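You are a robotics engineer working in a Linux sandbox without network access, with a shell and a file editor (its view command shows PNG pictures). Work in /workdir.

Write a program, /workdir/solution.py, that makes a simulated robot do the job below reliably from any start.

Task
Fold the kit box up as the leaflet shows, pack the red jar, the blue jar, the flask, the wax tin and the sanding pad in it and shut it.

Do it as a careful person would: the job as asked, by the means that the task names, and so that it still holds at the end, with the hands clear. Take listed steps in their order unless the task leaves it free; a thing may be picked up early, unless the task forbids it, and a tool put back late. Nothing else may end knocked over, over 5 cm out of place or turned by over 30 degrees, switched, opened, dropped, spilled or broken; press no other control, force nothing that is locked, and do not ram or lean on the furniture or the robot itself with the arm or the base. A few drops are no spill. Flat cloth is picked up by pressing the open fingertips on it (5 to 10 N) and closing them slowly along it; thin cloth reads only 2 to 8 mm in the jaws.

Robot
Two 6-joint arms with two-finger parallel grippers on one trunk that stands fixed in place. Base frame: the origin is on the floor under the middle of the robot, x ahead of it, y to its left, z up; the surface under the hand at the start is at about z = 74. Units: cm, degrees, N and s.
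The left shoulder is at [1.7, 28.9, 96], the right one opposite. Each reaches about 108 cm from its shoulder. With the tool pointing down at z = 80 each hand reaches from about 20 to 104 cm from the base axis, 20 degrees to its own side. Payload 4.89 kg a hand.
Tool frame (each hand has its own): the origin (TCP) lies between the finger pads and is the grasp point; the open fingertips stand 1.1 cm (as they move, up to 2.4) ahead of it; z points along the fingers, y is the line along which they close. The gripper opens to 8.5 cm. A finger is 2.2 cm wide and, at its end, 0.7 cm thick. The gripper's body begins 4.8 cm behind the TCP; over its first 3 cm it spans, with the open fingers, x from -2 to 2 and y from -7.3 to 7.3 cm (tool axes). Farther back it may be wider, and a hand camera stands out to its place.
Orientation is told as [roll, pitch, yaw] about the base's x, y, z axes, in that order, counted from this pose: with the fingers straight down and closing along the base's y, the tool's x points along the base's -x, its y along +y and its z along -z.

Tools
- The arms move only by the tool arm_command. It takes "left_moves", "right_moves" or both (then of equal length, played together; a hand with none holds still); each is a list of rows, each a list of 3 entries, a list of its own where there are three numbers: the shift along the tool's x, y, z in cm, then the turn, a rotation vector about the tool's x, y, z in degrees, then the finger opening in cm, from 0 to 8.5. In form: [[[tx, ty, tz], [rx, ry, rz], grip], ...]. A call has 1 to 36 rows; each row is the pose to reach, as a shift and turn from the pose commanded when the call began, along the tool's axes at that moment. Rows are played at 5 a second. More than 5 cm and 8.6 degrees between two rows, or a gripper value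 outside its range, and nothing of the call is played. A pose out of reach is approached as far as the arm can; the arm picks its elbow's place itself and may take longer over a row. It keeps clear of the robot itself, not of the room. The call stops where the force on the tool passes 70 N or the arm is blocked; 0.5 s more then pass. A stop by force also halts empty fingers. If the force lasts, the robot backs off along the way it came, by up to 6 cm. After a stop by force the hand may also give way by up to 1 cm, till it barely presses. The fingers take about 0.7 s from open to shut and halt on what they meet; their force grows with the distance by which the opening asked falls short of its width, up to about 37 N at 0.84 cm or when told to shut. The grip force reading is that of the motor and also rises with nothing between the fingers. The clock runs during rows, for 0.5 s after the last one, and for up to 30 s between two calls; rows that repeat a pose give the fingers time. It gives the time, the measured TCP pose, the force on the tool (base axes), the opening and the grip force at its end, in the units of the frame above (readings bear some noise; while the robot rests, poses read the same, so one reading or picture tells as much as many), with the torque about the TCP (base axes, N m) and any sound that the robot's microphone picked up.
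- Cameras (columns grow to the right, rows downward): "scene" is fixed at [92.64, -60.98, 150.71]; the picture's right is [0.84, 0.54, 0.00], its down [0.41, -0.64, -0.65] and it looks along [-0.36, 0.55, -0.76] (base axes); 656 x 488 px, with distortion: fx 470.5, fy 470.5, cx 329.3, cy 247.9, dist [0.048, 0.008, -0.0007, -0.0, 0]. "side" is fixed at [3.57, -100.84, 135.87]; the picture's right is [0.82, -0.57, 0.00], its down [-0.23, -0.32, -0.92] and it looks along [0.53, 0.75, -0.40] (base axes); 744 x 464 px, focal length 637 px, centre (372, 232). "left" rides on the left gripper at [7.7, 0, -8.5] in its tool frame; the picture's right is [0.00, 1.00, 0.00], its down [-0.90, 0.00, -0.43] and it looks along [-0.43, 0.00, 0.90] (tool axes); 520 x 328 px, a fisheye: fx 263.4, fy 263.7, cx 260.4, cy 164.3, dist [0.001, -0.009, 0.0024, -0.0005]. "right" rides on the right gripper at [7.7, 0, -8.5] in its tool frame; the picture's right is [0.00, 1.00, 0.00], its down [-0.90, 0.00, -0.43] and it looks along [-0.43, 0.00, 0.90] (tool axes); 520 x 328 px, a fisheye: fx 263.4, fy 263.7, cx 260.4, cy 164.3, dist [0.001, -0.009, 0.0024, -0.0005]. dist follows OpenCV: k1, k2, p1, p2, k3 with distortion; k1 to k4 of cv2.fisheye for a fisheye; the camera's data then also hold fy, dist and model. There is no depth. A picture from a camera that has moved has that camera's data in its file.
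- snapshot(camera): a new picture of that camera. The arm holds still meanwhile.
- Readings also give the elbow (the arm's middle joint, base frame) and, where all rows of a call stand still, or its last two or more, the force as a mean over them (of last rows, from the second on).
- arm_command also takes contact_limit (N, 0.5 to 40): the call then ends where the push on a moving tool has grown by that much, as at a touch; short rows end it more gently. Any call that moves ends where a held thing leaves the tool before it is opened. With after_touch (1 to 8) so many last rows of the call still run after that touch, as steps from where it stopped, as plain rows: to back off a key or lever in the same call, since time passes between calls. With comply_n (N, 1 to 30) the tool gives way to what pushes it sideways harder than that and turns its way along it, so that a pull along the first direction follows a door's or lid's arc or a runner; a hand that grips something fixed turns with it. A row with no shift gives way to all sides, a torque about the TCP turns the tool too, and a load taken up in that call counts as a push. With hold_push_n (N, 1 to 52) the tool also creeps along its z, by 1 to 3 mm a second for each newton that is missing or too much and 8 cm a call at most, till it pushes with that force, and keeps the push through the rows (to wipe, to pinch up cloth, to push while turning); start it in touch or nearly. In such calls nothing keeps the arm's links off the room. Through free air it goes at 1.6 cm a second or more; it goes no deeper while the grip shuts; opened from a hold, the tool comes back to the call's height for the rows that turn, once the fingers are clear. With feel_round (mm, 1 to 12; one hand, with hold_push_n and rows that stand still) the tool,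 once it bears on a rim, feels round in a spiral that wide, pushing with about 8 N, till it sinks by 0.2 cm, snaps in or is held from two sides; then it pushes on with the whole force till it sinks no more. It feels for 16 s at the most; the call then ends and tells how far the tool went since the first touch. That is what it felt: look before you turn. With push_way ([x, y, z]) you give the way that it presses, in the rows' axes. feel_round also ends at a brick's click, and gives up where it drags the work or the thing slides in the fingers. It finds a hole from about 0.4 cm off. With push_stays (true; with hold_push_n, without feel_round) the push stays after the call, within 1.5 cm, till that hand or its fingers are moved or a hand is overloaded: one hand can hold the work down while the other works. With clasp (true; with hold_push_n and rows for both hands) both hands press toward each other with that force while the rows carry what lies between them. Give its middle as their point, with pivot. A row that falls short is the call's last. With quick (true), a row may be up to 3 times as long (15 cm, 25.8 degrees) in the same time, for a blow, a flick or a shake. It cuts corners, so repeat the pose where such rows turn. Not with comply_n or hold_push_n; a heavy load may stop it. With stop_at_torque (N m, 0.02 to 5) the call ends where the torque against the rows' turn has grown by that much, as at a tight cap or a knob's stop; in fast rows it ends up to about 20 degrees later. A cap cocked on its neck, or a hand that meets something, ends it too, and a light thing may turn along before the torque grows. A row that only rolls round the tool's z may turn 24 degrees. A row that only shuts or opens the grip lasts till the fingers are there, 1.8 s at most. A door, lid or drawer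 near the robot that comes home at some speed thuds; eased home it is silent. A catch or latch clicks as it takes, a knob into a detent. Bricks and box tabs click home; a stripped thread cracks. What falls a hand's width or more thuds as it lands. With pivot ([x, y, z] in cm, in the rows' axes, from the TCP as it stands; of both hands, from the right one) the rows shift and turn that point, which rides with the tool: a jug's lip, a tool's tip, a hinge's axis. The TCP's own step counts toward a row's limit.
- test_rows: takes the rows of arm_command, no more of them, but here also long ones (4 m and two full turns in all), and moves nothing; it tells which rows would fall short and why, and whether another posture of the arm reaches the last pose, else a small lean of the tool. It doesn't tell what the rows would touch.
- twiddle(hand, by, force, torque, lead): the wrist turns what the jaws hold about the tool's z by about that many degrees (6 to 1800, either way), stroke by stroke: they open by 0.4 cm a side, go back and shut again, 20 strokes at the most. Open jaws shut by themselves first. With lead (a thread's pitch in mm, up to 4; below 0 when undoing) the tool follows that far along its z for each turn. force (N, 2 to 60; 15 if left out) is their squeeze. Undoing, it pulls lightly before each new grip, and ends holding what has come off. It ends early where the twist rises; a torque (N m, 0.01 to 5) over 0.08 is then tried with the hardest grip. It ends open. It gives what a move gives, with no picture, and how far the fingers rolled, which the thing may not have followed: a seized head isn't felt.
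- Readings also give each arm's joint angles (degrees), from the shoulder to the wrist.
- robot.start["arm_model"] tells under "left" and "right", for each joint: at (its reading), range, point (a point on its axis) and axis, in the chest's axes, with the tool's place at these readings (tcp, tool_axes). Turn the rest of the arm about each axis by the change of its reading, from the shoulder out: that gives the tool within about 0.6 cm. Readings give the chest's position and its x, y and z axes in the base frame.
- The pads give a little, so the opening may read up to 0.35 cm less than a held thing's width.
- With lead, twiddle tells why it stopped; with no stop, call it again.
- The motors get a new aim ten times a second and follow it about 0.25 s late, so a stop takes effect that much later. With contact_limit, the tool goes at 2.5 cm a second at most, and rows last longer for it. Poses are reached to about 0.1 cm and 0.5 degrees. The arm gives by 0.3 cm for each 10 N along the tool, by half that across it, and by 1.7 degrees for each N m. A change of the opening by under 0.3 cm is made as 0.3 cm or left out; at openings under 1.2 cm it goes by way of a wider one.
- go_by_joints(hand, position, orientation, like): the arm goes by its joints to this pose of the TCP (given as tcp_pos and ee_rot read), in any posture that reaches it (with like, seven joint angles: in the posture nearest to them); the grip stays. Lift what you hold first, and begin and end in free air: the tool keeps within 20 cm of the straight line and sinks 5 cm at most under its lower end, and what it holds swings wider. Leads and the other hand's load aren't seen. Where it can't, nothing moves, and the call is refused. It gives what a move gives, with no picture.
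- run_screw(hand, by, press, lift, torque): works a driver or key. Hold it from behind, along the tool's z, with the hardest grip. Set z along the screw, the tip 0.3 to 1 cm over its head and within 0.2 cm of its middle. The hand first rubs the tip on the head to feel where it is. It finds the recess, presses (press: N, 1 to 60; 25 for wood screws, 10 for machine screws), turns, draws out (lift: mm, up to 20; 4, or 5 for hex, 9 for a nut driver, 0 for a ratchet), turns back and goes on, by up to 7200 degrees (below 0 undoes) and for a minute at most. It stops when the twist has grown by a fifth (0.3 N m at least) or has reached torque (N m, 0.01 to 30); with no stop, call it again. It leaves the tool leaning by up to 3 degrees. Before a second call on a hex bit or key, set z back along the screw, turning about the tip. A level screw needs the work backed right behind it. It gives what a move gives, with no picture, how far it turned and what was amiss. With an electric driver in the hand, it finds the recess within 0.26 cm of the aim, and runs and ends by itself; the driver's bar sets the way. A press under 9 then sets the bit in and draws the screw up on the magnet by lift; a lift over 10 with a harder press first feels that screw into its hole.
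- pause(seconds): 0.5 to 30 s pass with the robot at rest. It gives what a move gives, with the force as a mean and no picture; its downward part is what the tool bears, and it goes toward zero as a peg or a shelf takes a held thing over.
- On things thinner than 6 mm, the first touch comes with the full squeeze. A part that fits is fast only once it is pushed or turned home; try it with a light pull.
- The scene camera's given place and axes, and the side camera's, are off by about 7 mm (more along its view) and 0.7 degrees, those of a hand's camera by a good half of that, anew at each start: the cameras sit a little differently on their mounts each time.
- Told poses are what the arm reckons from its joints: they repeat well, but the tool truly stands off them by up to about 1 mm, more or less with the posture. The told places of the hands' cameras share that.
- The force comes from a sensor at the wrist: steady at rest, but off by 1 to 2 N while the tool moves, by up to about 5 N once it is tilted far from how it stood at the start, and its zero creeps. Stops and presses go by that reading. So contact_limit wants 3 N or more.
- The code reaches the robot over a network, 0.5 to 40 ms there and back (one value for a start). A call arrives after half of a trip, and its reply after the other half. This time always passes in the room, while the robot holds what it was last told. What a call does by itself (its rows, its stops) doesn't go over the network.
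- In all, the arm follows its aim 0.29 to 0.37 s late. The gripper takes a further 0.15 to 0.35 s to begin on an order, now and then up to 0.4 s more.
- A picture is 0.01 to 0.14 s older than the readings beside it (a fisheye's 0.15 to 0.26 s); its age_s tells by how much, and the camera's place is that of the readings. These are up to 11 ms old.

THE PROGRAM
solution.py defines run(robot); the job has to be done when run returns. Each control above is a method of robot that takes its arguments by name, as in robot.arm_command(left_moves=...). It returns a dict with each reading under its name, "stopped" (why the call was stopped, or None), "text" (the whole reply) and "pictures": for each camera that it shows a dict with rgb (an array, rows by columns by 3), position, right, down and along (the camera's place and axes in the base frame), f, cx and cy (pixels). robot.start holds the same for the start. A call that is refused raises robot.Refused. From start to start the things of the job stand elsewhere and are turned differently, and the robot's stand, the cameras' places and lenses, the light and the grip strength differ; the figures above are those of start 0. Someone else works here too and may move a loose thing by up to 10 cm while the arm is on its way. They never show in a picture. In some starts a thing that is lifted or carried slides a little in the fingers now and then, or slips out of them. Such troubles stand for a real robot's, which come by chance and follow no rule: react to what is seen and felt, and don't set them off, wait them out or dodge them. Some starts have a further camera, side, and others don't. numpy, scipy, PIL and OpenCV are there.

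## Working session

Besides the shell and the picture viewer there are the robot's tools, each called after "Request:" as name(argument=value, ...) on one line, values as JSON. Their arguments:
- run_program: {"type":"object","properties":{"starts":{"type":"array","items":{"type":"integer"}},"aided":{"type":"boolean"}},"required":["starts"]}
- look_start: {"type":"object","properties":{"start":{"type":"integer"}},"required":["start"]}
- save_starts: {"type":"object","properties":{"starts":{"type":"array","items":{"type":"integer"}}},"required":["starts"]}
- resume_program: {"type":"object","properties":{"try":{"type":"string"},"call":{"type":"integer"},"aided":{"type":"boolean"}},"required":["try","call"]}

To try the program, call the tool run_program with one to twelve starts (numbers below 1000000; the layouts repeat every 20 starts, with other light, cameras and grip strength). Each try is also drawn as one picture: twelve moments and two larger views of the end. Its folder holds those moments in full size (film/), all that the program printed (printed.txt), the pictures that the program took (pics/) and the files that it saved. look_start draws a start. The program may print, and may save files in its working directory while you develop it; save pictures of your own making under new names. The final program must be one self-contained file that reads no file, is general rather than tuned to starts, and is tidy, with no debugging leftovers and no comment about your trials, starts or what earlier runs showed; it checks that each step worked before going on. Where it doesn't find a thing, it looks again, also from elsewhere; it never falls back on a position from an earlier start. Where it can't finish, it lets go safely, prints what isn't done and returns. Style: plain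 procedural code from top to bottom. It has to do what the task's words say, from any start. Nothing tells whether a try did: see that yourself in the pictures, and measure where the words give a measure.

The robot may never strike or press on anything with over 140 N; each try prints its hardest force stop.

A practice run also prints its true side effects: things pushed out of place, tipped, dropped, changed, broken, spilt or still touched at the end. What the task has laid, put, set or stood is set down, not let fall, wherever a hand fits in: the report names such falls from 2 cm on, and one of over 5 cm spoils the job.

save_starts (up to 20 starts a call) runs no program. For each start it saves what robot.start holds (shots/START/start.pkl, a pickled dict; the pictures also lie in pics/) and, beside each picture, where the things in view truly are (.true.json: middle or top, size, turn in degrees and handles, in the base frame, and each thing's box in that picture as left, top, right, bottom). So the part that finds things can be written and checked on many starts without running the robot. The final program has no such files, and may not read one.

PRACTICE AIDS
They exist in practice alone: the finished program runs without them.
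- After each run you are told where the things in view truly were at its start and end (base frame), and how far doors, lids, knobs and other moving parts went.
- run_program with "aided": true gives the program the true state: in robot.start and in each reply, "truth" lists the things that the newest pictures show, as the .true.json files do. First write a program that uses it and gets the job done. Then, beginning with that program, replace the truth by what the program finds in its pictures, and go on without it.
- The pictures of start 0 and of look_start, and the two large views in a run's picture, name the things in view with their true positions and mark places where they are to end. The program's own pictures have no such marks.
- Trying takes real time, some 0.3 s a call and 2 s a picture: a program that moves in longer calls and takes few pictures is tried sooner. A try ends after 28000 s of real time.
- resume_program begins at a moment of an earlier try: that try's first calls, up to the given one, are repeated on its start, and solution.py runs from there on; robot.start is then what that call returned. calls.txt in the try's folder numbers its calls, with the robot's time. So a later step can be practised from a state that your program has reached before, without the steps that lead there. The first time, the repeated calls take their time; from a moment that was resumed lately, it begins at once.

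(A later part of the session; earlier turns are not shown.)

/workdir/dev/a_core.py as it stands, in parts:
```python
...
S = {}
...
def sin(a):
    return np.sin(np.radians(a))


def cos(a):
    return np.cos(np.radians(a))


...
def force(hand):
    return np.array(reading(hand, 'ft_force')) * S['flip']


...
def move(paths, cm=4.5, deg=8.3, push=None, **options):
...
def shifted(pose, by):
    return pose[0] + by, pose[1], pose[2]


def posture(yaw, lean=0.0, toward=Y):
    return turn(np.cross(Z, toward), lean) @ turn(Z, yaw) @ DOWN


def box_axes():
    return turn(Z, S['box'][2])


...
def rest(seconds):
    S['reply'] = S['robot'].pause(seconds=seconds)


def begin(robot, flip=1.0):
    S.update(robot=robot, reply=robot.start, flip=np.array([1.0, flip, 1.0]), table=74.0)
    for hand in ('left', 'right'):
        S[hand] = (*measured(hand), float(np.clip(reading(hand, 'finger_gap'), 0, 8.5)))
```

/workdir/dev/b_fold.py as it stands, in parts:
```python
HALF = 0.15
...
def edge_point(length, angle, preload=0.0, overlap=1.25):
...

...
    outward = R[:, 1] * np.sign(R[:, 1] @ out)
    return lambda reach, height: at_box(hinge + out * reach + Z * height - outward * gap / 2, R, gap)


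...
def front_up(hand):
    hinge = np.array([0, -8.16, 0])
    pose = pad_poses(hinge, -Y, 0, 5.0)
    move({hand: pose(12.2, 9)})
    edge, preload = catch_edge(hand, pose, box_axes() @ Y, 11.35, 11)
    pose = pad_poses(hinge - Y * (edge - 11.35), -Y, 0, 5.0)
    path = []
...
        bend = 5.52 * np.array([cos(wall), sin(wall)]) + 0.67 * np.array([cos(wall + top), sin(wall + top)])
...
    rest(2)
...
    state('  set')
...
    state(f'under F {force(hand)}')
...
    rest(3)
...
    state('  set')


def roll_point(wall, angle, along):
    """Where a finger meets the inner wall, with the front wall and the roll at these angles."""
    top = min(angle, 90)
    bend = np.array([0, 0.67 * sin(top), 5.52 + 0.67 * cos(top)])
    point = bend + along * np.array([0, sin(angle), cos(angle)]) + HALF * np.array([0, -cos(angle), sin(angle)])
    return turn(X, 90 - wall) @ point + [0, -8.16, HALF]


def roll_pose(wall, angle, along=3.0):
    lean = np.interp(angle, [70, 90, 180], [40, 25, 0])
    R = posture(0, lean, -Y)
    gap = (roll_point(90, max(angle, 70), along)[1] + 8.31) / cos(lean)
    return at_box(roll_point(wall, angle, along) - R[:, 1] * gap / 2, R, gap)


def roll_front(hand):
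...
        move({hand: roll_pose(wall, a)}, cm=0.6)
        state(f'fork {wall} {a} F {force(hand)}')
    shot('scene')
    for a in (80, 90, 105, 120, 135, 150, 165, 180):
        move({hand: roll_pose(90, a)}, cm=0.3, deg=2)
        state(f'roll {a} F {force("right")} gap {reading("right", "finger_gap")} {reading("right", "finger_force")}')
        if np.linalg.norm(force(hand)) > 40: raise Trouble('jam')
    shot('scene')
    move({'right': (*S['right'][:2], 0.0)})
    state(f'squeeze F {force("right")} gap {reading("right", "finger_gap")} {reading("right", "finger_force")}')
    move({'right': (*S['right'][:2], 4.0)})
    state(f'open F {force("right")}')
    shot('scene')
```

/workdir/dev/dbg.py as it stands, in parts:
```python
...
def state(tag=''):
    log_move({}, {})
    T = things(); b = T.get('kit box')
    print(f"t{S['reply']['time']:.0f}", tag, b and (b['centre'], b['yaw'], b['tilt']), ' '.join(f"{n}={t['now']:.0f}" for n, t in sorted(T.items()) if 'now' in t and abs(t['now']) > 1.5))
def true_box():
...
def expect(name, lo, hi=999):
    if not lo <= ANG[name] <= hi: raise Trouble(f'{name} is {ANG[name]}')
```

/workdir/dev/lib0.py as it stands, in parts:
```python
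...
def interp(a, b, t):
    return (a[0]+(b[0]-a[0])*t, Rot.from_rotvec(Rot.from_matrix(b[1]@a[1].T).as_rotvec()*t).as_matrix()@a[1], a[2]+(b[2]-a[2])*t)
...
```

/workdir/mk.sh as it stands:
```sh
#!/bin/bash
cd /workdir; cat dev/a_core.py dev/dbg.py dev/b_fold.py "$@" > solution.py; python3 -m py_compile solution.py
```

Request:
resume_program(try="020_start15", call=56, aided=true)

```text
start 15: the program crashed; ended at 178 s after 17 calls; force stops 0; side effects: kitbox is still touched; picture: runs/022_start15/film.png
truly, at the start (base frame, cm): kit box middle [56.6, 5.5, 74.1], turned 8.0 degrees; red jar middle [78.9, -11.1, 75.5], turned -65.0 degrees; kit box inside top [56.6, 5.7, 74.3], turned 8.0 degrees; blue jar middle [43.4, -20.9, 75.5], turned 48.0 degrees; flask middle [54.0, -33.6, 75.1], turned -57.0 degrees; wax tin middle [74.2, 36.6, 75.0], turned 115.0 degrees; sanding pad middle [54.6, 47.4, 75.1], turned -166.0 degrees; kit box inner wall middle [59.0, -11.4, 74.1], turned to -0.0 degrees (shut 90.0, open 0.0); kit box wall top middle [58.6, -8.4, 74.1], turned to -0.0 degrees (shut 90.0, open 0.0); kit box lid middle [53.6, 26.6, 74.1], turned to 0.0 degrees (shut 90.0, open 0.0); kit box left front ear middle [45.9, -6.9, 74.1], turned to -0.0 degrees (shut 90.0, open 0.0); kit box back wall middle [55.1, 16.3, 74.1], turned to -0.0 degrees (shut 90.0, open 0.0); kit box front wall middle [58.2, -5.3, 74.1], turned to -0.0 degrees (shut 90.0, open 0.0); kit box left lid wing middle [42.3, 25.3, 74.1], turned to 0.0 degrees (shut 90.0, open 0.0); kit box left back ear middle [42.8, 14.4, 74.1], turned to 0.0 degrees (shut 90.0, open 0.0); kit box lid flap middle [52.2, 36.5, 74.1], turned to 0.0 degrees (shut 90.0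, open 0.0)
truly, at the end (base frame, cm): kit box middle [57.1, 5.6, 74.1], turned 7.0 degrees; red jar middle [78.9, -11.1, 75.5], turned -65.0 degrees; kit box inside top [57.0, 5.7, 74.3], turned 7.0 degrees; blue jar middle [43.4, -20.9, 75.5], turned 48.0 degrees; flask middle [54.0, -33.6, 75.1], turned -57.0 degrees; wax tin middle [74.2, 36.6, 75.0], turned 115.0 degrees; sanding pad middle [54.6, 47.4, 75.1], turned -166.0 degrees; kit box back wall middle [55.8, 16.4, 74.1], turned to 0.0 degrees (shut 90.0, open 0.0); kit box right back ear middle [62.9, 14.3, 77.0], turned to 86.8 degrees (shut 90.0, open 0.0); kit box left back ear middle [49.5, 12.7, 76.9], turned to 87.1 degrees (shut 90.0, open 0.0); kit box right side middle [66.7, 6.7, 76.9], turned to 88.7 degrees (shut 90.0, open 0.0); kit box left side middle [47.5, 4.4, 76.9], turned to 90.2 degrees (shut 90.0, open 0.0); kit box inner wall middle [59.0, -11.0, 75.7], turned to -1.0 degrees (shut 90.0, open 0.0); kit box wall top middle [58.7, -8.3, 74.3], turned to 27.4 degrees (shut 90.0, open 0.0); kit box right front ear middle [64.7, -1.6, 77.0], turned to 86.3 degrees (shut 90.0, open 0.0); kit box left front ear middle [51.3, -3.2, 76.9], turned to 86.0 degrees (shut 90.0, open 0.0)
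truly, parts that move: kit box inner wall turns from 90 (shut) to 0 (open) degrees: -0 at the start, -1 to -0 on the way, -1 at the end; kit box wall top turns from 90 (shut) to 0 (open) degrees: -0 at the start, -0 to 27.4 on the way, 27.4 at the end; kit box lid turns from 90 (shut) to 0 (open) degrees: 0 at the start, 0 to 0 on the way, -0 at the end; kit box left front ear turns from 90 (shut) to 0 (open) degrees: -0 at the start, -57.6 to 149.1 on the way, 86 at the end; kit box back wall turns from 90 (shut) to 0 (open) degrees: -0 at the start, -0 to -0 on the way, 0 at the end; kit box front wall turns from 90 (shut) to 0 (open) degrees: -0 at the start, -0 to 0.1 on the way, -0 at the end; kit box left lid wing turns from 90 (shut) to 0 (open) degrees: 0 at the start, 0 to 0 on the way, 0 at the end; kit box left back ear turns from 90 (shut) to 0 (open) degrees: 0 at the start, -57.6 to 151 on the way, 87.1 at the end
t146 tap -1 ([57.0, 5.5, 74.1], 7.0, 0) Lbe=87 Lfe=86 Lside=90 Rbe=87 Rfe=86 Rside=82
t158 tap 1 ([57.1, 5.5, 74.1], 7.0, 0) Lbe=87 Lfe=86 Lside=90 Rbe=87 Rfe=86 Rside=89
t165   catch 10.87 push 13.3 [  1.5 -14.1   3.7] ([57.1, 5.5, 74.1], 7.0, 0) Lbe=87 Lside=90 Rbe=87 Rfe=86 Rside=89
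t176 front over F [ 0.2 -0.7  0.2] ([57.1, 5.6, 74.1], 7.0, 0) Lbe=87 Lfe=86 Lside=90 Rbe=87 Rfe=86 Rside=89 top=27
t178   set ([57.1, 5.6, 74.1], 7.0, 0) Lbe=87 Lfe=86 Lside=90 Rbe=87 Rfe=86 Rside=89 top=27
Traceback (most recent call last):
  File "solution.py", line 371, in run
    expect('front', 15)
    ~~~~~~^^^^^^^^^^^^^
  File "solution.py", line 206, in expect
    if not lo <= ANG[name] <= hi: raise Trouble(f'{name} is {ANG[name]}')
                                  ^^^^^^^^^^^^^^^^^^^^^^^^^^^^^^^^^^^^^^^
<run_path>.Trouble: front is -0.0
```

```bash
cd /workdir
awk '$2>155 && $2<163' runs/022_start15/calls.txt
python3 - <<'E'
s=open('dev/b_fold.py').read()
s=s.replace("""def pad_poses(hinge, out, yaw, gap):
    R = posture(yaw, 6, out)""","""def pad_poses(hinge, out, yaw, gap, lean=6):
    R = posture(yaw, lean, out)""")
a=s.index('    path = []\n    for wall, top, inner'); b=s.index('def roll_point')
s=s[:a]+'''    path = []
    for wall, top, inner in ((1, 3, 3), (2, 7, 7), (3, 14, 13), (3, 26, 13), (3, 38, 12)):
        bend = 5.52 * np.array([cos(wall), sin(wall)]) + 0.67 * np.array([cos(wall + top), sin(wall + top)])
        path.append(pose(*bend + edge_point(5.15, wall + top + inner, preload)))
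    move({hand: path}, cm=0.5)
    rest(2)
    state(f'top broken F {force(hand)}')
    move({hand: [pose(10.3, 3.2), pose(12.5, 2.5)]}, cm=0.7)
    state('  set')
    pose = pad_poses(hinge, -Y, 0, 6.5, 40)
    move({hand: [pose(13, 2.0), pose(12.6, 0.62)]}, cm=1.0)
    state(f'spatula F {force(hand)}')
    move({hand: pose(7.2, 0.62)}, cm=0.7)
    state(f'under F {force(hand)}')
    for part in (np.linspace(10, 45, 8), np.linspace(50, 92, 8)):
        move({hand: [pose(*np.interp(a, [5, 25, 55, 92], [7.0, 6.2, 5.2, 4.8]) * np.array([cos(a), sin(a)]) + HALF) for a in part]})
        state(f'lift F {force(hand)}')
    rest(3)
    move({hand: [pose(3.5, 3.4), pose(9, 3.4), pose(14, 6)]}, cm=1.0)
    state('  set')


'''+s[b:]
s=s.replace("""    move({hand: shifted(roll_pose(20, 20), box_axes() @ -Y * 3)})
    for wall, a in ((33, 36), (42, 62), (60, 68), (75, 70), (90, 70)):""","""    move({hand: shifted(roll_pose(40, 10), box_axes() @ -Y * 4)})
    for wall, a in ((50, 20), (55, 45), (65, 65), (78, 70), (90, 70)):""")
open('dev/b_fold.py','w').write(s)
E
cat > dev/e8.py <<'E'


def run(robot):
    begin(robot)
    S['box'] = true_box()
    front_up('right')
    expect('front', 35)
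    S['box'] = true_box()
    roll_front('right')
E
./mk.sh dev/e8.py
```

```text
65 158.4 s arm_command
66 160.1 s arm_command
67 161.2 s arm_command
68 162.9 s arm_command
```

Request:
resume_program(try="022_start15", call=65, aided=true)

```text
start 15: the program ran to its end; ended at 219 s after 33 calls; force stops 0; side effects: kitbox is still touched; kitbox inner is still touched; picture: runs/023_start15/film.png
truly, at the start (base frame, cm): kit box middle [56.6, 5.5, 74.1], turned 8.0 degrees; red jar middle [78.9, -11.1, 75.5], turned -65.0 degrees; kit box inside top [56.6, 5.7, 74.3], turned 8.0 degrees; blue jar middle [43.4, -20.9, 75.5], turned 48.0 degrees; flask middle [54.0, -33.6, 75.1], turned -57.0 degrees; wax tin middle [74.2, 36.6, 75.0], turned 115.0 degrees; sanding pad middle [54.6, 47.4, 75.1], turned -166.0 degrees; kit box inner wall middle [59.0, -11.4, 74.1], turned to -0.0 degrees (shut 90.0, open 0.0); kit box wall top middle [58.6, -8.4, 74.1], turned to -0.0 degrees (shut 90.0, open 0.0); kit box lid middle [53.6, 26.6, 74.1], turned to 0.0 degrees (shut 90.0, open 0.0); kit box left front ear middle [45.9, -6.9, 74.1], turned to -0.0 degrees (shut 90.0, open 0.0); kit box back wall middle [55.1, 16.3, 74.1], turned to -0.0 degrees (shut 90.0, open 0.0); kit box front wall middle [58.2, -5.3, 74.1], turned to -0.0 degrees (shut 90.0, open 0.0); kit box left lid wing middle [42.3, 25.3, 74.1], turned to 0.0 degrees (shut 90.0, open 0.0); kit box left back ear middle [42.8, 14.4, 74.1], turned to 0.0 degrees (shut 90.0, open 0.0); kit box lid flap middle [52.2, 36.5, 74.1], turned to 0.0 degrees (shut 90.0, open 0.0)
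truly, at the end (base frame, cm): kit box middle [57.1, 5.6, 74.1], turned 7.0 degrees; red jar middle [78.9, -11.1, 75.5], turned -65.0 degrees; kit box inside top [57.1, 5.7, 74.3], turned 7.0 degrees; blue jar middle [43.4, -20.9, 75.5], turned 48.0 degrees; flask middle [54.0, -33.6, 75.1], turned -57.0 degrees; wax tin middle [74.2, 36.6, 75.0], turned 115.0 degrees; sanding pad middle [54.6, 47.4, 75.1], turned -166.0 degrees; kit box wall top middle [58.0, -2.4, 79.7], turned to 89.7 degrees (shut 90.0, open 0.0); kit box inner wall middle [57.8, -0.2, 77.7], turned to 49.9 degrees (shut 90.0, open 0.0); kit box front wall middle [58.1, -2.6, 76.9], turned to 87.9 degrees (shut 90.0, open 0.0); kit box back wall middle [55.8, 16.4, 74.1], turned to 0.0 degrees (shut 90.0, open 0.0); kit box right front ear middle [64.7, -1.4, 76.9], turned to 89.5 degrees (shut 90.0, open 0.0); kit box left front ear middle [51.3, -3.0, 76.9], turned to 89.5 degrees (shut 90.0, open 0.0); kit box right back ear middle [62.8, 14.3, 76.9], turned to 86.8 degrees (shut 90.0, open 0.0); kit box left back ear middle [49.5, 12.7, 76.9], turned to 87.1 degrees (shut 90.0, open 0.0); kit box right side middle [66.7, 6.7, 76.9], turned to 89.9 degrees (shut 90.0, open 0.0)
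truly, parts that move: kit box inner wall turns from 90 (shut) to 0 (open) degrees: -0 at the start, -0 to 64.9 on the way, 49.9 at the end; kit box wall top turns from 90 (shut) to 0 (open) degrees: -0 at the start, -0 to 97.3 on the way, 89.7 at the end; kit box lid turns from 90 (shut) to 0 (open) degrees: 0 at the start, 0 to 0 on the way, -0 at the end; kit box left front ear turns from 90 (shut) to 0 (open) degrees: -0 at the start, -0 to 90.1 on the way, 89.5 at the end; kit box back wall turns from 90 (shut) to 0 (open) degrees: -0 at the start, -0 to -0 on the way, 0 at the end; kit box front wall turns from 90 (shut) to 0 (open) degrees: -0 at the start, -0 to 90.5 on the way, 87.9 at the end; kit box left lid wing turns from 90 (shut) to 0 (open) degrees: 0 at the start, 0 to 0 on the way, 0 at the end; kit box left back ear turns from 90 (shut) to 0 (open) degrees: 0 at the start, 0 to 87.1 on the way, 87.1 at the end
) Lbe=87 Lfe=89 Rbe=87 Rfe=89 Rside=88 front=88 inner=4 top=16
t190   set ([57.1, 5.6, 74.1], 7.0, 0) Lbe=87 Lside=89 Rbe=87 Rfe=86 Rside=88 front=42 inner=3 top=14
t194 fork 50 20 F [-0.7 -2.9  1.3] ([57.1, 5.6, 74.1], 7.0, 0) Lbe=87 Lside=88 Rbe=87 Rfe=86 Rside=88 front=56 inner=3 top=14
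t196 fork 55 45 F [-0.5 -2.6 -0.6] ([57.1, 5.6, 74.1], 7.0, 0) Lbe=87 Lfe=88 Rbe=87 Rfe=88 Rside=88 front=70 inner=3 top=16
t197 fork 65 65 F [-0.2 -3.6  2.4] ([57.1, 5.6, 74.1], 7.0, 0) Lbe=87 Lfe=89 Rbe=87 Rfe=89 Rside=88 front=86 inner=4 top=18
t199 fork 78 70 F [ 0.3 -5.4  5.1] ([57.1, 5.6, 74.1], 7.0, 0) Lbe=87 Lfe=90 Rbe=87 Rfe=90 Rside=88 front=90 inner=10 top=32
t200 fork 90 70 F [-1.9 -5.8  5.9] ([57.1, 5.6, 74.1], 7.0, 0) Lbe=87 Lfe=90 Rbe=87 Rfe=90 Rside=88 front=90 inner=12 top=50
t202 roll 80 F [-1.6 -4.5  5.5] gap 4.6 1.8 ([57.1, 5.6, 74.1], 7.0, 0) Lbe=87 Lfe=90 Rbe=87 Rfe=90 Rside=88 front=90 inner=12 top=64
t204 roll 90 F [-1.7 -4.7  6.4] gap 4.36 2.5 ([57.1, 5.6, 74.1], 7.0, 0) Lbe=87 Lfe=90 Rbe=87 Rfe=90 Rside=88 front=90 inner=13 top=74
t206 roll 105 F [-1.6 -3.9  9.2] gap 4.2 2.5 ([57.1, 5.6, 74.1], 7.0, 0) Lbe=87 Lfe=90 Rbe=87 Rfe=90 Rside=89 front=90 inner=13 top=90
t207 roll 120 F [-1.9 -5.1 14.5] gap 3.84 6.0 ([57.1, 5.6, 74.1], 7.0, 0) Lbe=87 Lfe=90 Rbe=87 Rfe=90 Rside=90 front=90 inner=16 top=97
   t210 r tip [ 0.06 -6.76  3.49] err [0.05 0.03 0.17] F [-0.3 -0.9  2.6] g 3.16 stopped in row 3 (right hand): the held thing left the tool; the comma
t210 roll 135 F [-0.3 -0.9  2.6] gap 3.16 1.8 ([57.1, 5.6, 74.1], 7.0, 0) Lbe=87 Lfe=90 Rbe=87 Rfe=90 Rside=90 front=90 inner=31 top=97
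   t212 r tip [ 0.07 -7.08  3.05] err [0.06 0.02 0.08] F [-0.6 -1.   2.5] g 2.56 stopped in row 3 (right hand): the held thing left the tool; the comma
t212 roll 150 F [-0.6 -1.   2.5] gap 2.56 1.7 ([57.1, 5.6, 74.1], 7.0, 0) Lbe=87 Lfe=90 Rbe=87 Rfe=90 Rside=90 front=90 inner=49 top=96
t214 roll 165 F [1.1 2.  4. ] gap 1.88 0.0 ([57.1, 5.6, 74.1], 7.0, 0) Lbe=87 Lfe=90 Rbe=87 Rfe=90 Rside=90 front=89 inner=63 top=96
t216 roll 180 F [1.2 8.3 5.1] gap 1.84 32.6 ([57.1, 5.6, 74.1], 7.0, 0) Lbe=87 Lfe=90 Rbe=87 Rfe=90 Rside=90 front=89 inner=64 top=96
t217 squeeze F [1.4 8.  5.5] gap 1.84 32.5 ([57.1, 5.6, 74.1], 7.0, 0) Lbe=87 Lfe=90 Rbe=87 Rfe=90 Rside=90 front=89 inner=65 top=96
   t219 r tip [ 0.05 -7.44  3.17] err [0.01 0.32 0.32] F [1.2 2.  1.4] g 4.04 
t219 open F [1.2 2.  1.4] ([57.1, 5.6, 74.1], 7.0, 0) Lbe=87 Lfe=90 Rbe=87 Rfe=90 Rside=90 front=88 inner=50 top=90
```

```bash
cd /workdir; head -12 runs/023_start15/printed.txt | cut -c1-170; ls runs/023_start15/pics; tail -16 runs/023_start15/calls.txt; python3 - <<'E'
import cv2,glob
f=sorted(glob.glob('runs/023_start15/pics/*scene.png'))
ims=[cv2.resize(cv2.imread(x)[130:380,200:480],None,fx=2,fy=2,interpolation=cv2.INTER_CUBIC) for x in f[-3:]]
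cv2.imwrite('/tmp/a.png',cv2.hconcat(ims))
E
```

```text
t165   catch 10.87 push 11.5 [  1.1 -12.6   4.1] ([57.1, 5.5, 74.1], 7.0, 0) Lbe=87 Lside=90 Rbe=87 Rfe=86 Rside=89
t171 top broken F [ 2.1 -6.8  3.8] ([57.1, 5.6, 74.1], 7.0, 0) Lbe=87 Lfe=86 Rbe=87 Rfe=86 Rside=89 front=2 inner=15 top=34
t173   set ([57.1, 5.6, 74.1], 7.0, 0) Lbe=87 Lside=90 Rbe=87 Rfe=86 Rside=89 inner=3 top=15
t175 spatula F [-0.8 -2.3  0.8] ([57.1, 5.6, 74.1], 7.0, 0) Lbe=87 Lside=90 Rbe=87 Rfe=86 Rside=89 inner=3 top=15
t178 under F [-0.1 -7.6  2.1] ([57.1, 5.6, 74.1], 7.0, 0) Lbe=87 Lfe=86 Rbe=87 Rfe=86 Rside=89 front=4 inner=8 top=24
t180 lift F [-0.4 -7.3  0.4] ([57.1, 5.6, 74.1], 7.0, 0) Lbe=87 Lfe=86 Rbe=87 Rfe=86 Rside=89 front=42 inner=4 top=18
t182 lift F [-1.3 -5.2  2. ] ([57.1, 5.6, 74.1], 7.0, 0) Lbe=87 Lfe=89 Rbe=87 Rfe=89 Rside=88 front=88 inner=4 top=16
t190   set ([57.1, 5.6, 74.1], 7.0, 0) Lbe=87 Lside=89 Rbe=87 Rfe=86 Rside=88 front=42 inner=3 top=14
t194 fork 50 20 F [-0.7 -2.9  1.3] ([57.1, 5.6, 74.1], 7.0, 0) Lbe=87 Lside=88 Rbe=87 Rfe=86 Rside=88 front=56 inner=3 top=14
t196 fork 55 45 F [-0.5 -2.6 -0.6] ([57.1, 5.6, 74.1], 7.0, 0) Lbe=87 Lfe=88 Rbe=87 Rfe=88 Rside=88 front=70 inner=3 top=16
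t197 fork 65 65 F [-0.2 -3.6  2.4] ([57.1, 5.6, 74.1], 7.0, 0) Lbe=87 Lfe=89 Rbe=87 Rfe=89 Rside=88 front=86 inner=4 top=18
t199 fork 78 70 F [ 0.3 -5.4  5.1] ([57.1, 5.6, 74.1], 7.0, 0) Lbe=87 Lfe=90 Rbe=87 Rfe=90 Rside=88 front=90 inner=10 top=32
115_scene.json
115_scene.png
125_scene.json
125_scene.png
128_scene.json
128_scene.png
83 197.4 s arm_command
84 198.9 s arm_command
85 200.2 s arm_command
86 200.2 s snapshot
87 202.4 s arm_command
88 203.9 s arm_command
89 205.8 s arm_command
90 207.2 s arm_command
91 209.7 s arm_command
92 212.2 s arm_command
93 214.3 s arm_command
94 215.6 s arm_command
95 215.7 s snapshot
96 216.6 s arm_command
97 218.7 s arm_command
98 218.7 s snapshot
```

View /tmp/a.png

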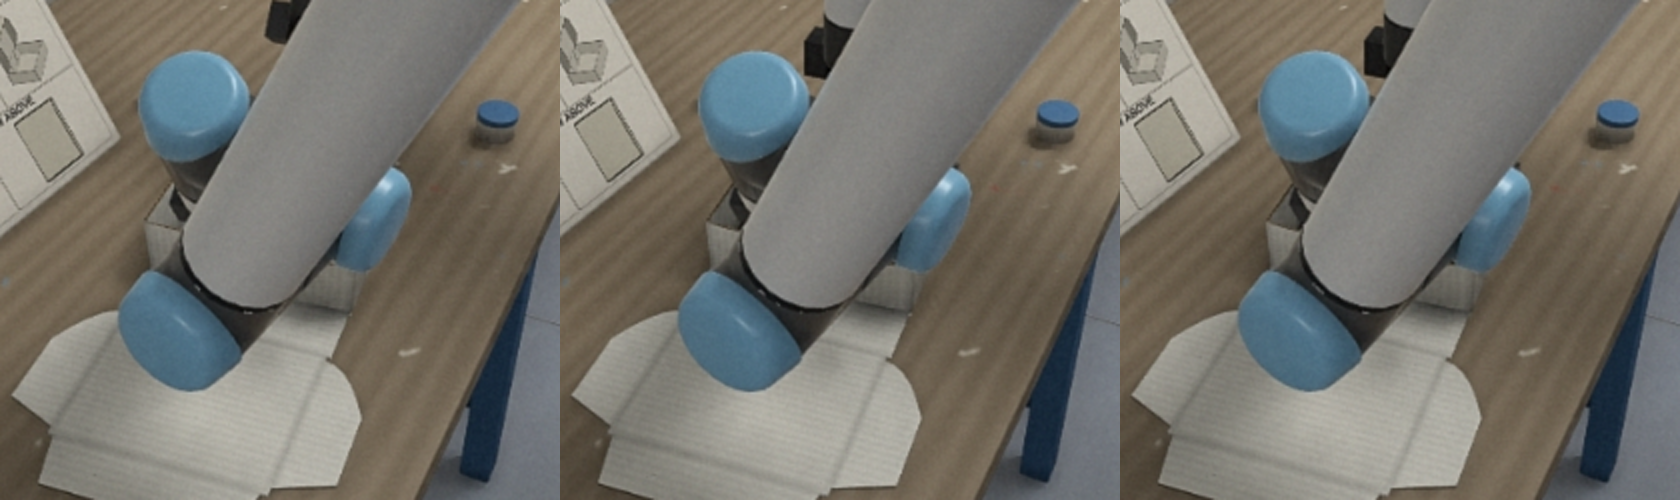

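```bash
cd /workdir && ls dev runs && cat mk.sh
```

```text
dev:
a_core.py
b_fold.py
cam.py
dbg.py
e1.py
e2.py
e3.py
e4.py
e5.py
e6.py
e7.py
e8.py
e9.py
lib0.py

runs:
002_start0
003_start0
004_start0
005_start0
006_start0
007_start0
008_start0
009_start15
010_start15
011_start15
012_start15
013_start15
014_start15
015_start15
016_start15
017_start15
018_start15
019_start15
020_start15
021_start15
022_start15
023_start15
#!/bin/bash
cd /workdir; cat dev/a_core.py dev/dbg.py dev/b_fold.py "$@" > solution.py; python3 -m py_compile solution.py
```

```bash
cd /workdir && cat dev/a_core.py dev/dbg.py
```

```text
import cv2
import numpy as np
from scipy.spatial.transform import Rotation

DOWN = np.diag([-1.0, 1.0, -1.0])
X, Y, Z = np.eye(3)
S = {}


class Trouble(Exception):
    pass


def turn(axis, degrees):
    return Rotation.from_rotvec(np.radians(degrees) * np.asarray(axis, float)).as_matrix()


def unit(v):
    return np.asarray(v, float) / np.linalg.norm(v)


def sin(a):
    return np.sin(np.radians(a))


def cos(a):
    return np.cos(np.radians(a))


def real(hand):
    return hand if S['flip'][1] > 0 else {'left': 'right', 'right': 'left'}[hand]


def reading(hand, name):
    return S['reply'][real(hand) + '_' + name]


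def force(hand):
    return np.array(reading(hand, 'ft_force')) * S['flip']


def measured(hand):
    R = Rotation.from_euler('xyz', reading(hand, 'ee_rot'), degrees=True).as_matrix() @ DOWN
    return np.array(reading(hand, 'tcp_pos')) * S['flip'], R * np.outer(S['flip'], S['flip'])


def split(hand, R):
    axis = np.cross(Z, -R[:, 2])
    lean = np.arctan2(np.linalg.norm(axis), -R[2, 2])
    swing = axis / max(np.linalg.norm(axis), 1e-9) * lean
    flat = Rotation.from_rotvec(-swing).as_matrix() @ R @ DOWN
    low = -140 if hand == 'right' else -220
    return swing, (np.degrees(np.arctan2(flat[1, 0], flat[0, 0])) - low) % 360 + low


def between(hand, a, b, t):
    (sa, ya), (sb, yb) = split(hand, a[1]), split(hand, b[1])
    R = Rotation.from_rotvec(sa + (sb - sa) * t).as_matrix() @ turn(Z, ya + (yb - ya) * t) @ DOWN
    return a[0] + (b[0] - a[0]) * t, R, a[2] + (b[2] - a[2]) * t


def row_count(hand, a, b, cm, deg):
    (sa, ya), (sb, yb) = split(hand, a[1]), split(hand, b[1])
    return max(np.linalg.norm(b[0] - a[0]) / cm, (np.degrees(np.linalg.norm(sb - sa)) + abs(yb - ya)) / deg)


def move(paths, cm=4.5, deg=8.3, push=None, **options):
    paths = {h: (w if isinstance(w, list) else [w]) for h, w in paths.items()}
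    at = {h: S[h] for h in paths}
    rows = {h: [] for h in paths}
    for i in range(max(len(w) for w in paths.values())):
        goal = {h: w[min(i, len(w) - 1)] for h, w in paths.items()}
        n = max(1, int(np.ceil(max(row_count(h, at[h], goal[h], cm, deg) for h in paths) - 1e-6)))
        for h in paths:
            rows[h] += [between(h, at[h], goal[h], (j + 1) / n) for j in range(n)]
        at = goal
    check_rows(rows)
    flip = S['flip']
    for first in range(0, len(rows[h]), 36):
        call = dict(options)
        for h in paths:
            p, R, _ = S[h]
            call[real(h) + '_moves'] = [
                [(R.T @ (q - p) * flip).tolist(),
                 (np.degrees(Rotation.from_matrix(R.T @ Q).as_rotvec()) * flip * flip[1]).tolist(),
                 float(np.clip(g, 0, 8.5))] for q, Q, g in rows[h][first:first + 36]]
            if push is not None:
                call['push_way'] = (R.T @ push * flip).tolist()
        S['reply'] = S['robot'].arm_command(**call)
        stopped = S['reply']['stopped']
        for h in paths:
            S[h] = rows[h][first:first + 36][-1]
            p, R = measured(h)
            astray = np.linalg.norm(p - S[h][0]) > 0.13 or np.linalg.norm(R - S[h][1]) > 0.025
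            free = np.linalg.norm(force(h)) < 3
            if stopped or 'hold_push_n' in options or (free and astray):
                S[h] = p - (0 if free else 0.03) * force(h), R, S[h][2]
        log_move(paths, rows)
        if stopped:
            break
    return stopped


def tip_length(gap):
    return float(np.interp(gap, [0, 2, 3, 4, 5, 6, 7, 8.5], [2.4, 2.38, 2.32, 2.22, 2.07, 1.87, 1.62, 1.1]))


def tip(point, R, gap=0.0):
    return np.asarray(point, float) - R[:, 2] * tip_length(gap), R, gap


def tip_of(hand):
    p, R = measured(hand)
    return p + R[:, 2] * tip_length(reading(hand, 'finger_gap'))


def shifted(pose, by):
    return pose[0] + by, pose[1], pose[2]


def posture(yaw, lean=0.0, toward=Y):
    return turn(np.cross(Z, toward), lean) @ turn(Z, yaw) @ DOWN


def box_axes():
    return turn(Z, S['box'][2])


def in_room(point):
    return np.array([S['box'][0], S['box'][1], S['table']]) + np.asarray(point, float) @ box_axes().T


def in_box(point):
    return (np.asarray(point, float) - in_room([0, 0, 0])) @ box_axes()


def at_box(point, R, gap=0.0):
    return tip(in_room(point), box_axes() @ R, gap)


def rest(seconds):
    S['reply'] = S['robot'].pause(seconds=seconds)


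def begin(robot, flip=1.0):
    S.update(robot=robot, reply=robot.start, flip=np.array([1.0, flip, 1.0]), table=74.0)
    for hand in ('left', 'right'):
        S[hand] = (*measured(hand), float(np.clip(reading(hand, 'finger_gap'), 0, 8.5)))


import pickle
np.set_printoptions(precision=2, suppress=True, linewidth=200)
ANG = {}
VERB = [0]
def short(n): return n.replace('kit box ', '').replace('left ', 'L').replace('right ', 'R').replace('front ear', 'fe').replace('back ear', 'be').replace('lid wing', 'w').replace(' wall', '').replace('wall ', '').replace('lid flap', 'flap')
def things(): return {short(t['name']): t for t in S['reply'].get('truth', [])}
def log_move(paths, rows):
    for n, t in things().items():
        if 'now' in t: ANG[n] = t['now']
    for h in paths:
        err = measured(h)[0]-rows[h][-1][0]
        if VERB[0] or S['reply']['stopped'] or (np.linalg.norm(err) > 0.4 and np.linalg.norm(force(h)) < 3):
            print(f"   t{S['reply']['time']:.0f} {h[0]} tip", in_box(tip_of(h)) if 'box' in S else tip_of(h), 'err', err, 'F', force(h), 'g', reading(h, 'finger_gap'), (S['reply']['stopped'] or '')[:70])
    for l in S['reply']['text'].split('\n'):
        if not l.startswith(('left', 'right', 'chest', 'time', 'stopped', 'stops so')): print('   >', l[:200])
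def state(tag=''):
    log_move({}, {})
    T = things(); b = T.get('kit box')
    print(f"t{S['reply']['time']:.0f}", tag, b and (b['centre'], b['yaw'], b['tilt']), ' '.join(f"{n}={t['now']:.0f}" for n, t in sorted(T.items()) if 'now' in t and abs(t['now']) > 1.5))
def true_box():
    T = things(); b = T['kit box']; f = S['flip']
    c = np.array(b['centre'])*f
    yaw = b['yaw'] if f[1] > 0 else 180-b['yaw']
    ax = [t['axis'] for n, t in T.items() if n in ('back', 'lid', 'flap')]+[-np.array(t['axis']) for n, t in T.items() if n in ('front', 'top', 'inner')]
    if ax:
        a = np.mean(ax, 0); y = np.degrees(np.arctan2(a[1], a[0])); y = y if f[1] > 0 else 180-y
        y = yaw+(y-yaw+180) % 360-180
        yaw = np.clip(y, yaw-0.5, yaw+0.5)
    return np.array([c[0], c[1], (yaw+180) % 360-180])
def shot(cam, name=None):
    r = S['robot'].snapshot(camera=cam)
    if name: pickle.dump((r['pictures'][cam], r.get('truth')), open(name+'.pkl', 'wb'))
def _boxes(gap):
    g = gap/2; L = tip_length(gap); out = []
    for s in (-1, 1):
        out += [((0, s*(g+0.45), L-1.9), (1.1, 0.5, 1.9)), ((0, s*(0.7*g+2.3), -3), (1.4, 1.5, 1.2))]
    out += [((0, 0, -6.3), (1.9, 5.8+0.35*g, 1.7)), ((0, 0, -13.5), (3.3, 3.3, 5.5)), ((7.65, 0, -9.35), (1.65, 2.2, 1.9)), ((-4.1, 0, -9.7), (1.1, 2, 2.3)), ((0, 0, -24.5), (4.5, 4.5, 5.5))]
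    return np.array([o[0] for o in out], float), np.array([o[1] for o in out], float)
_G = np.array([[i, j, k] for i in (-1, -.5, 0, .5, 1) for j in (-1, -.5, 0, .5, 1) for k in (-1, -.5, 0, .5, 1) if max(abs(i), abs(j), abs(k)) == 1])
def hand_gap(a, b):
    best = 99
    if np.linalg.norm(a[0]-b[0]) > 45: return best
    for u, v in ((a, b), (b, a)):
        c, h = _boxes(u[2]); P = (c[:, None]+h[:, None]*_G).reshape(-1, 3)@u[1].T+u[0]
        c, h = _boxes(v[2]); Q = (P-v[0])@v[1]
        d = np.abs(Q[:, None]-c)-h
        best = min(best, (np.linalg.norm(np.maximum(d, 0), axis=2)+np.minimum(d.max(2), 0)).min())
    return best
def check_rows(rows):
    n = len(next(iter(rows.values())))
    still = {h: (*measured(h), S[h][2]) for h in ('left', 'right')}
    d = [hand_gap(*[rows[h][i] if h in rows else still[h] for h in ('left', 'right')]) for i in range(0, n)]
    if min(d) < 1.0: print(f"   !! hands {min(d):.1f} apart at t{S['reply']['time']:.0f} row {np.argmin(d)}/{n}")
    if min(d) < -0.8: raise Trouble('hands would collide')
def expect(name, lo, hi=999):
    if not lo <= ANG[name] <= hi: raise Trouble(f'{name} is {ANG[name]}')
```

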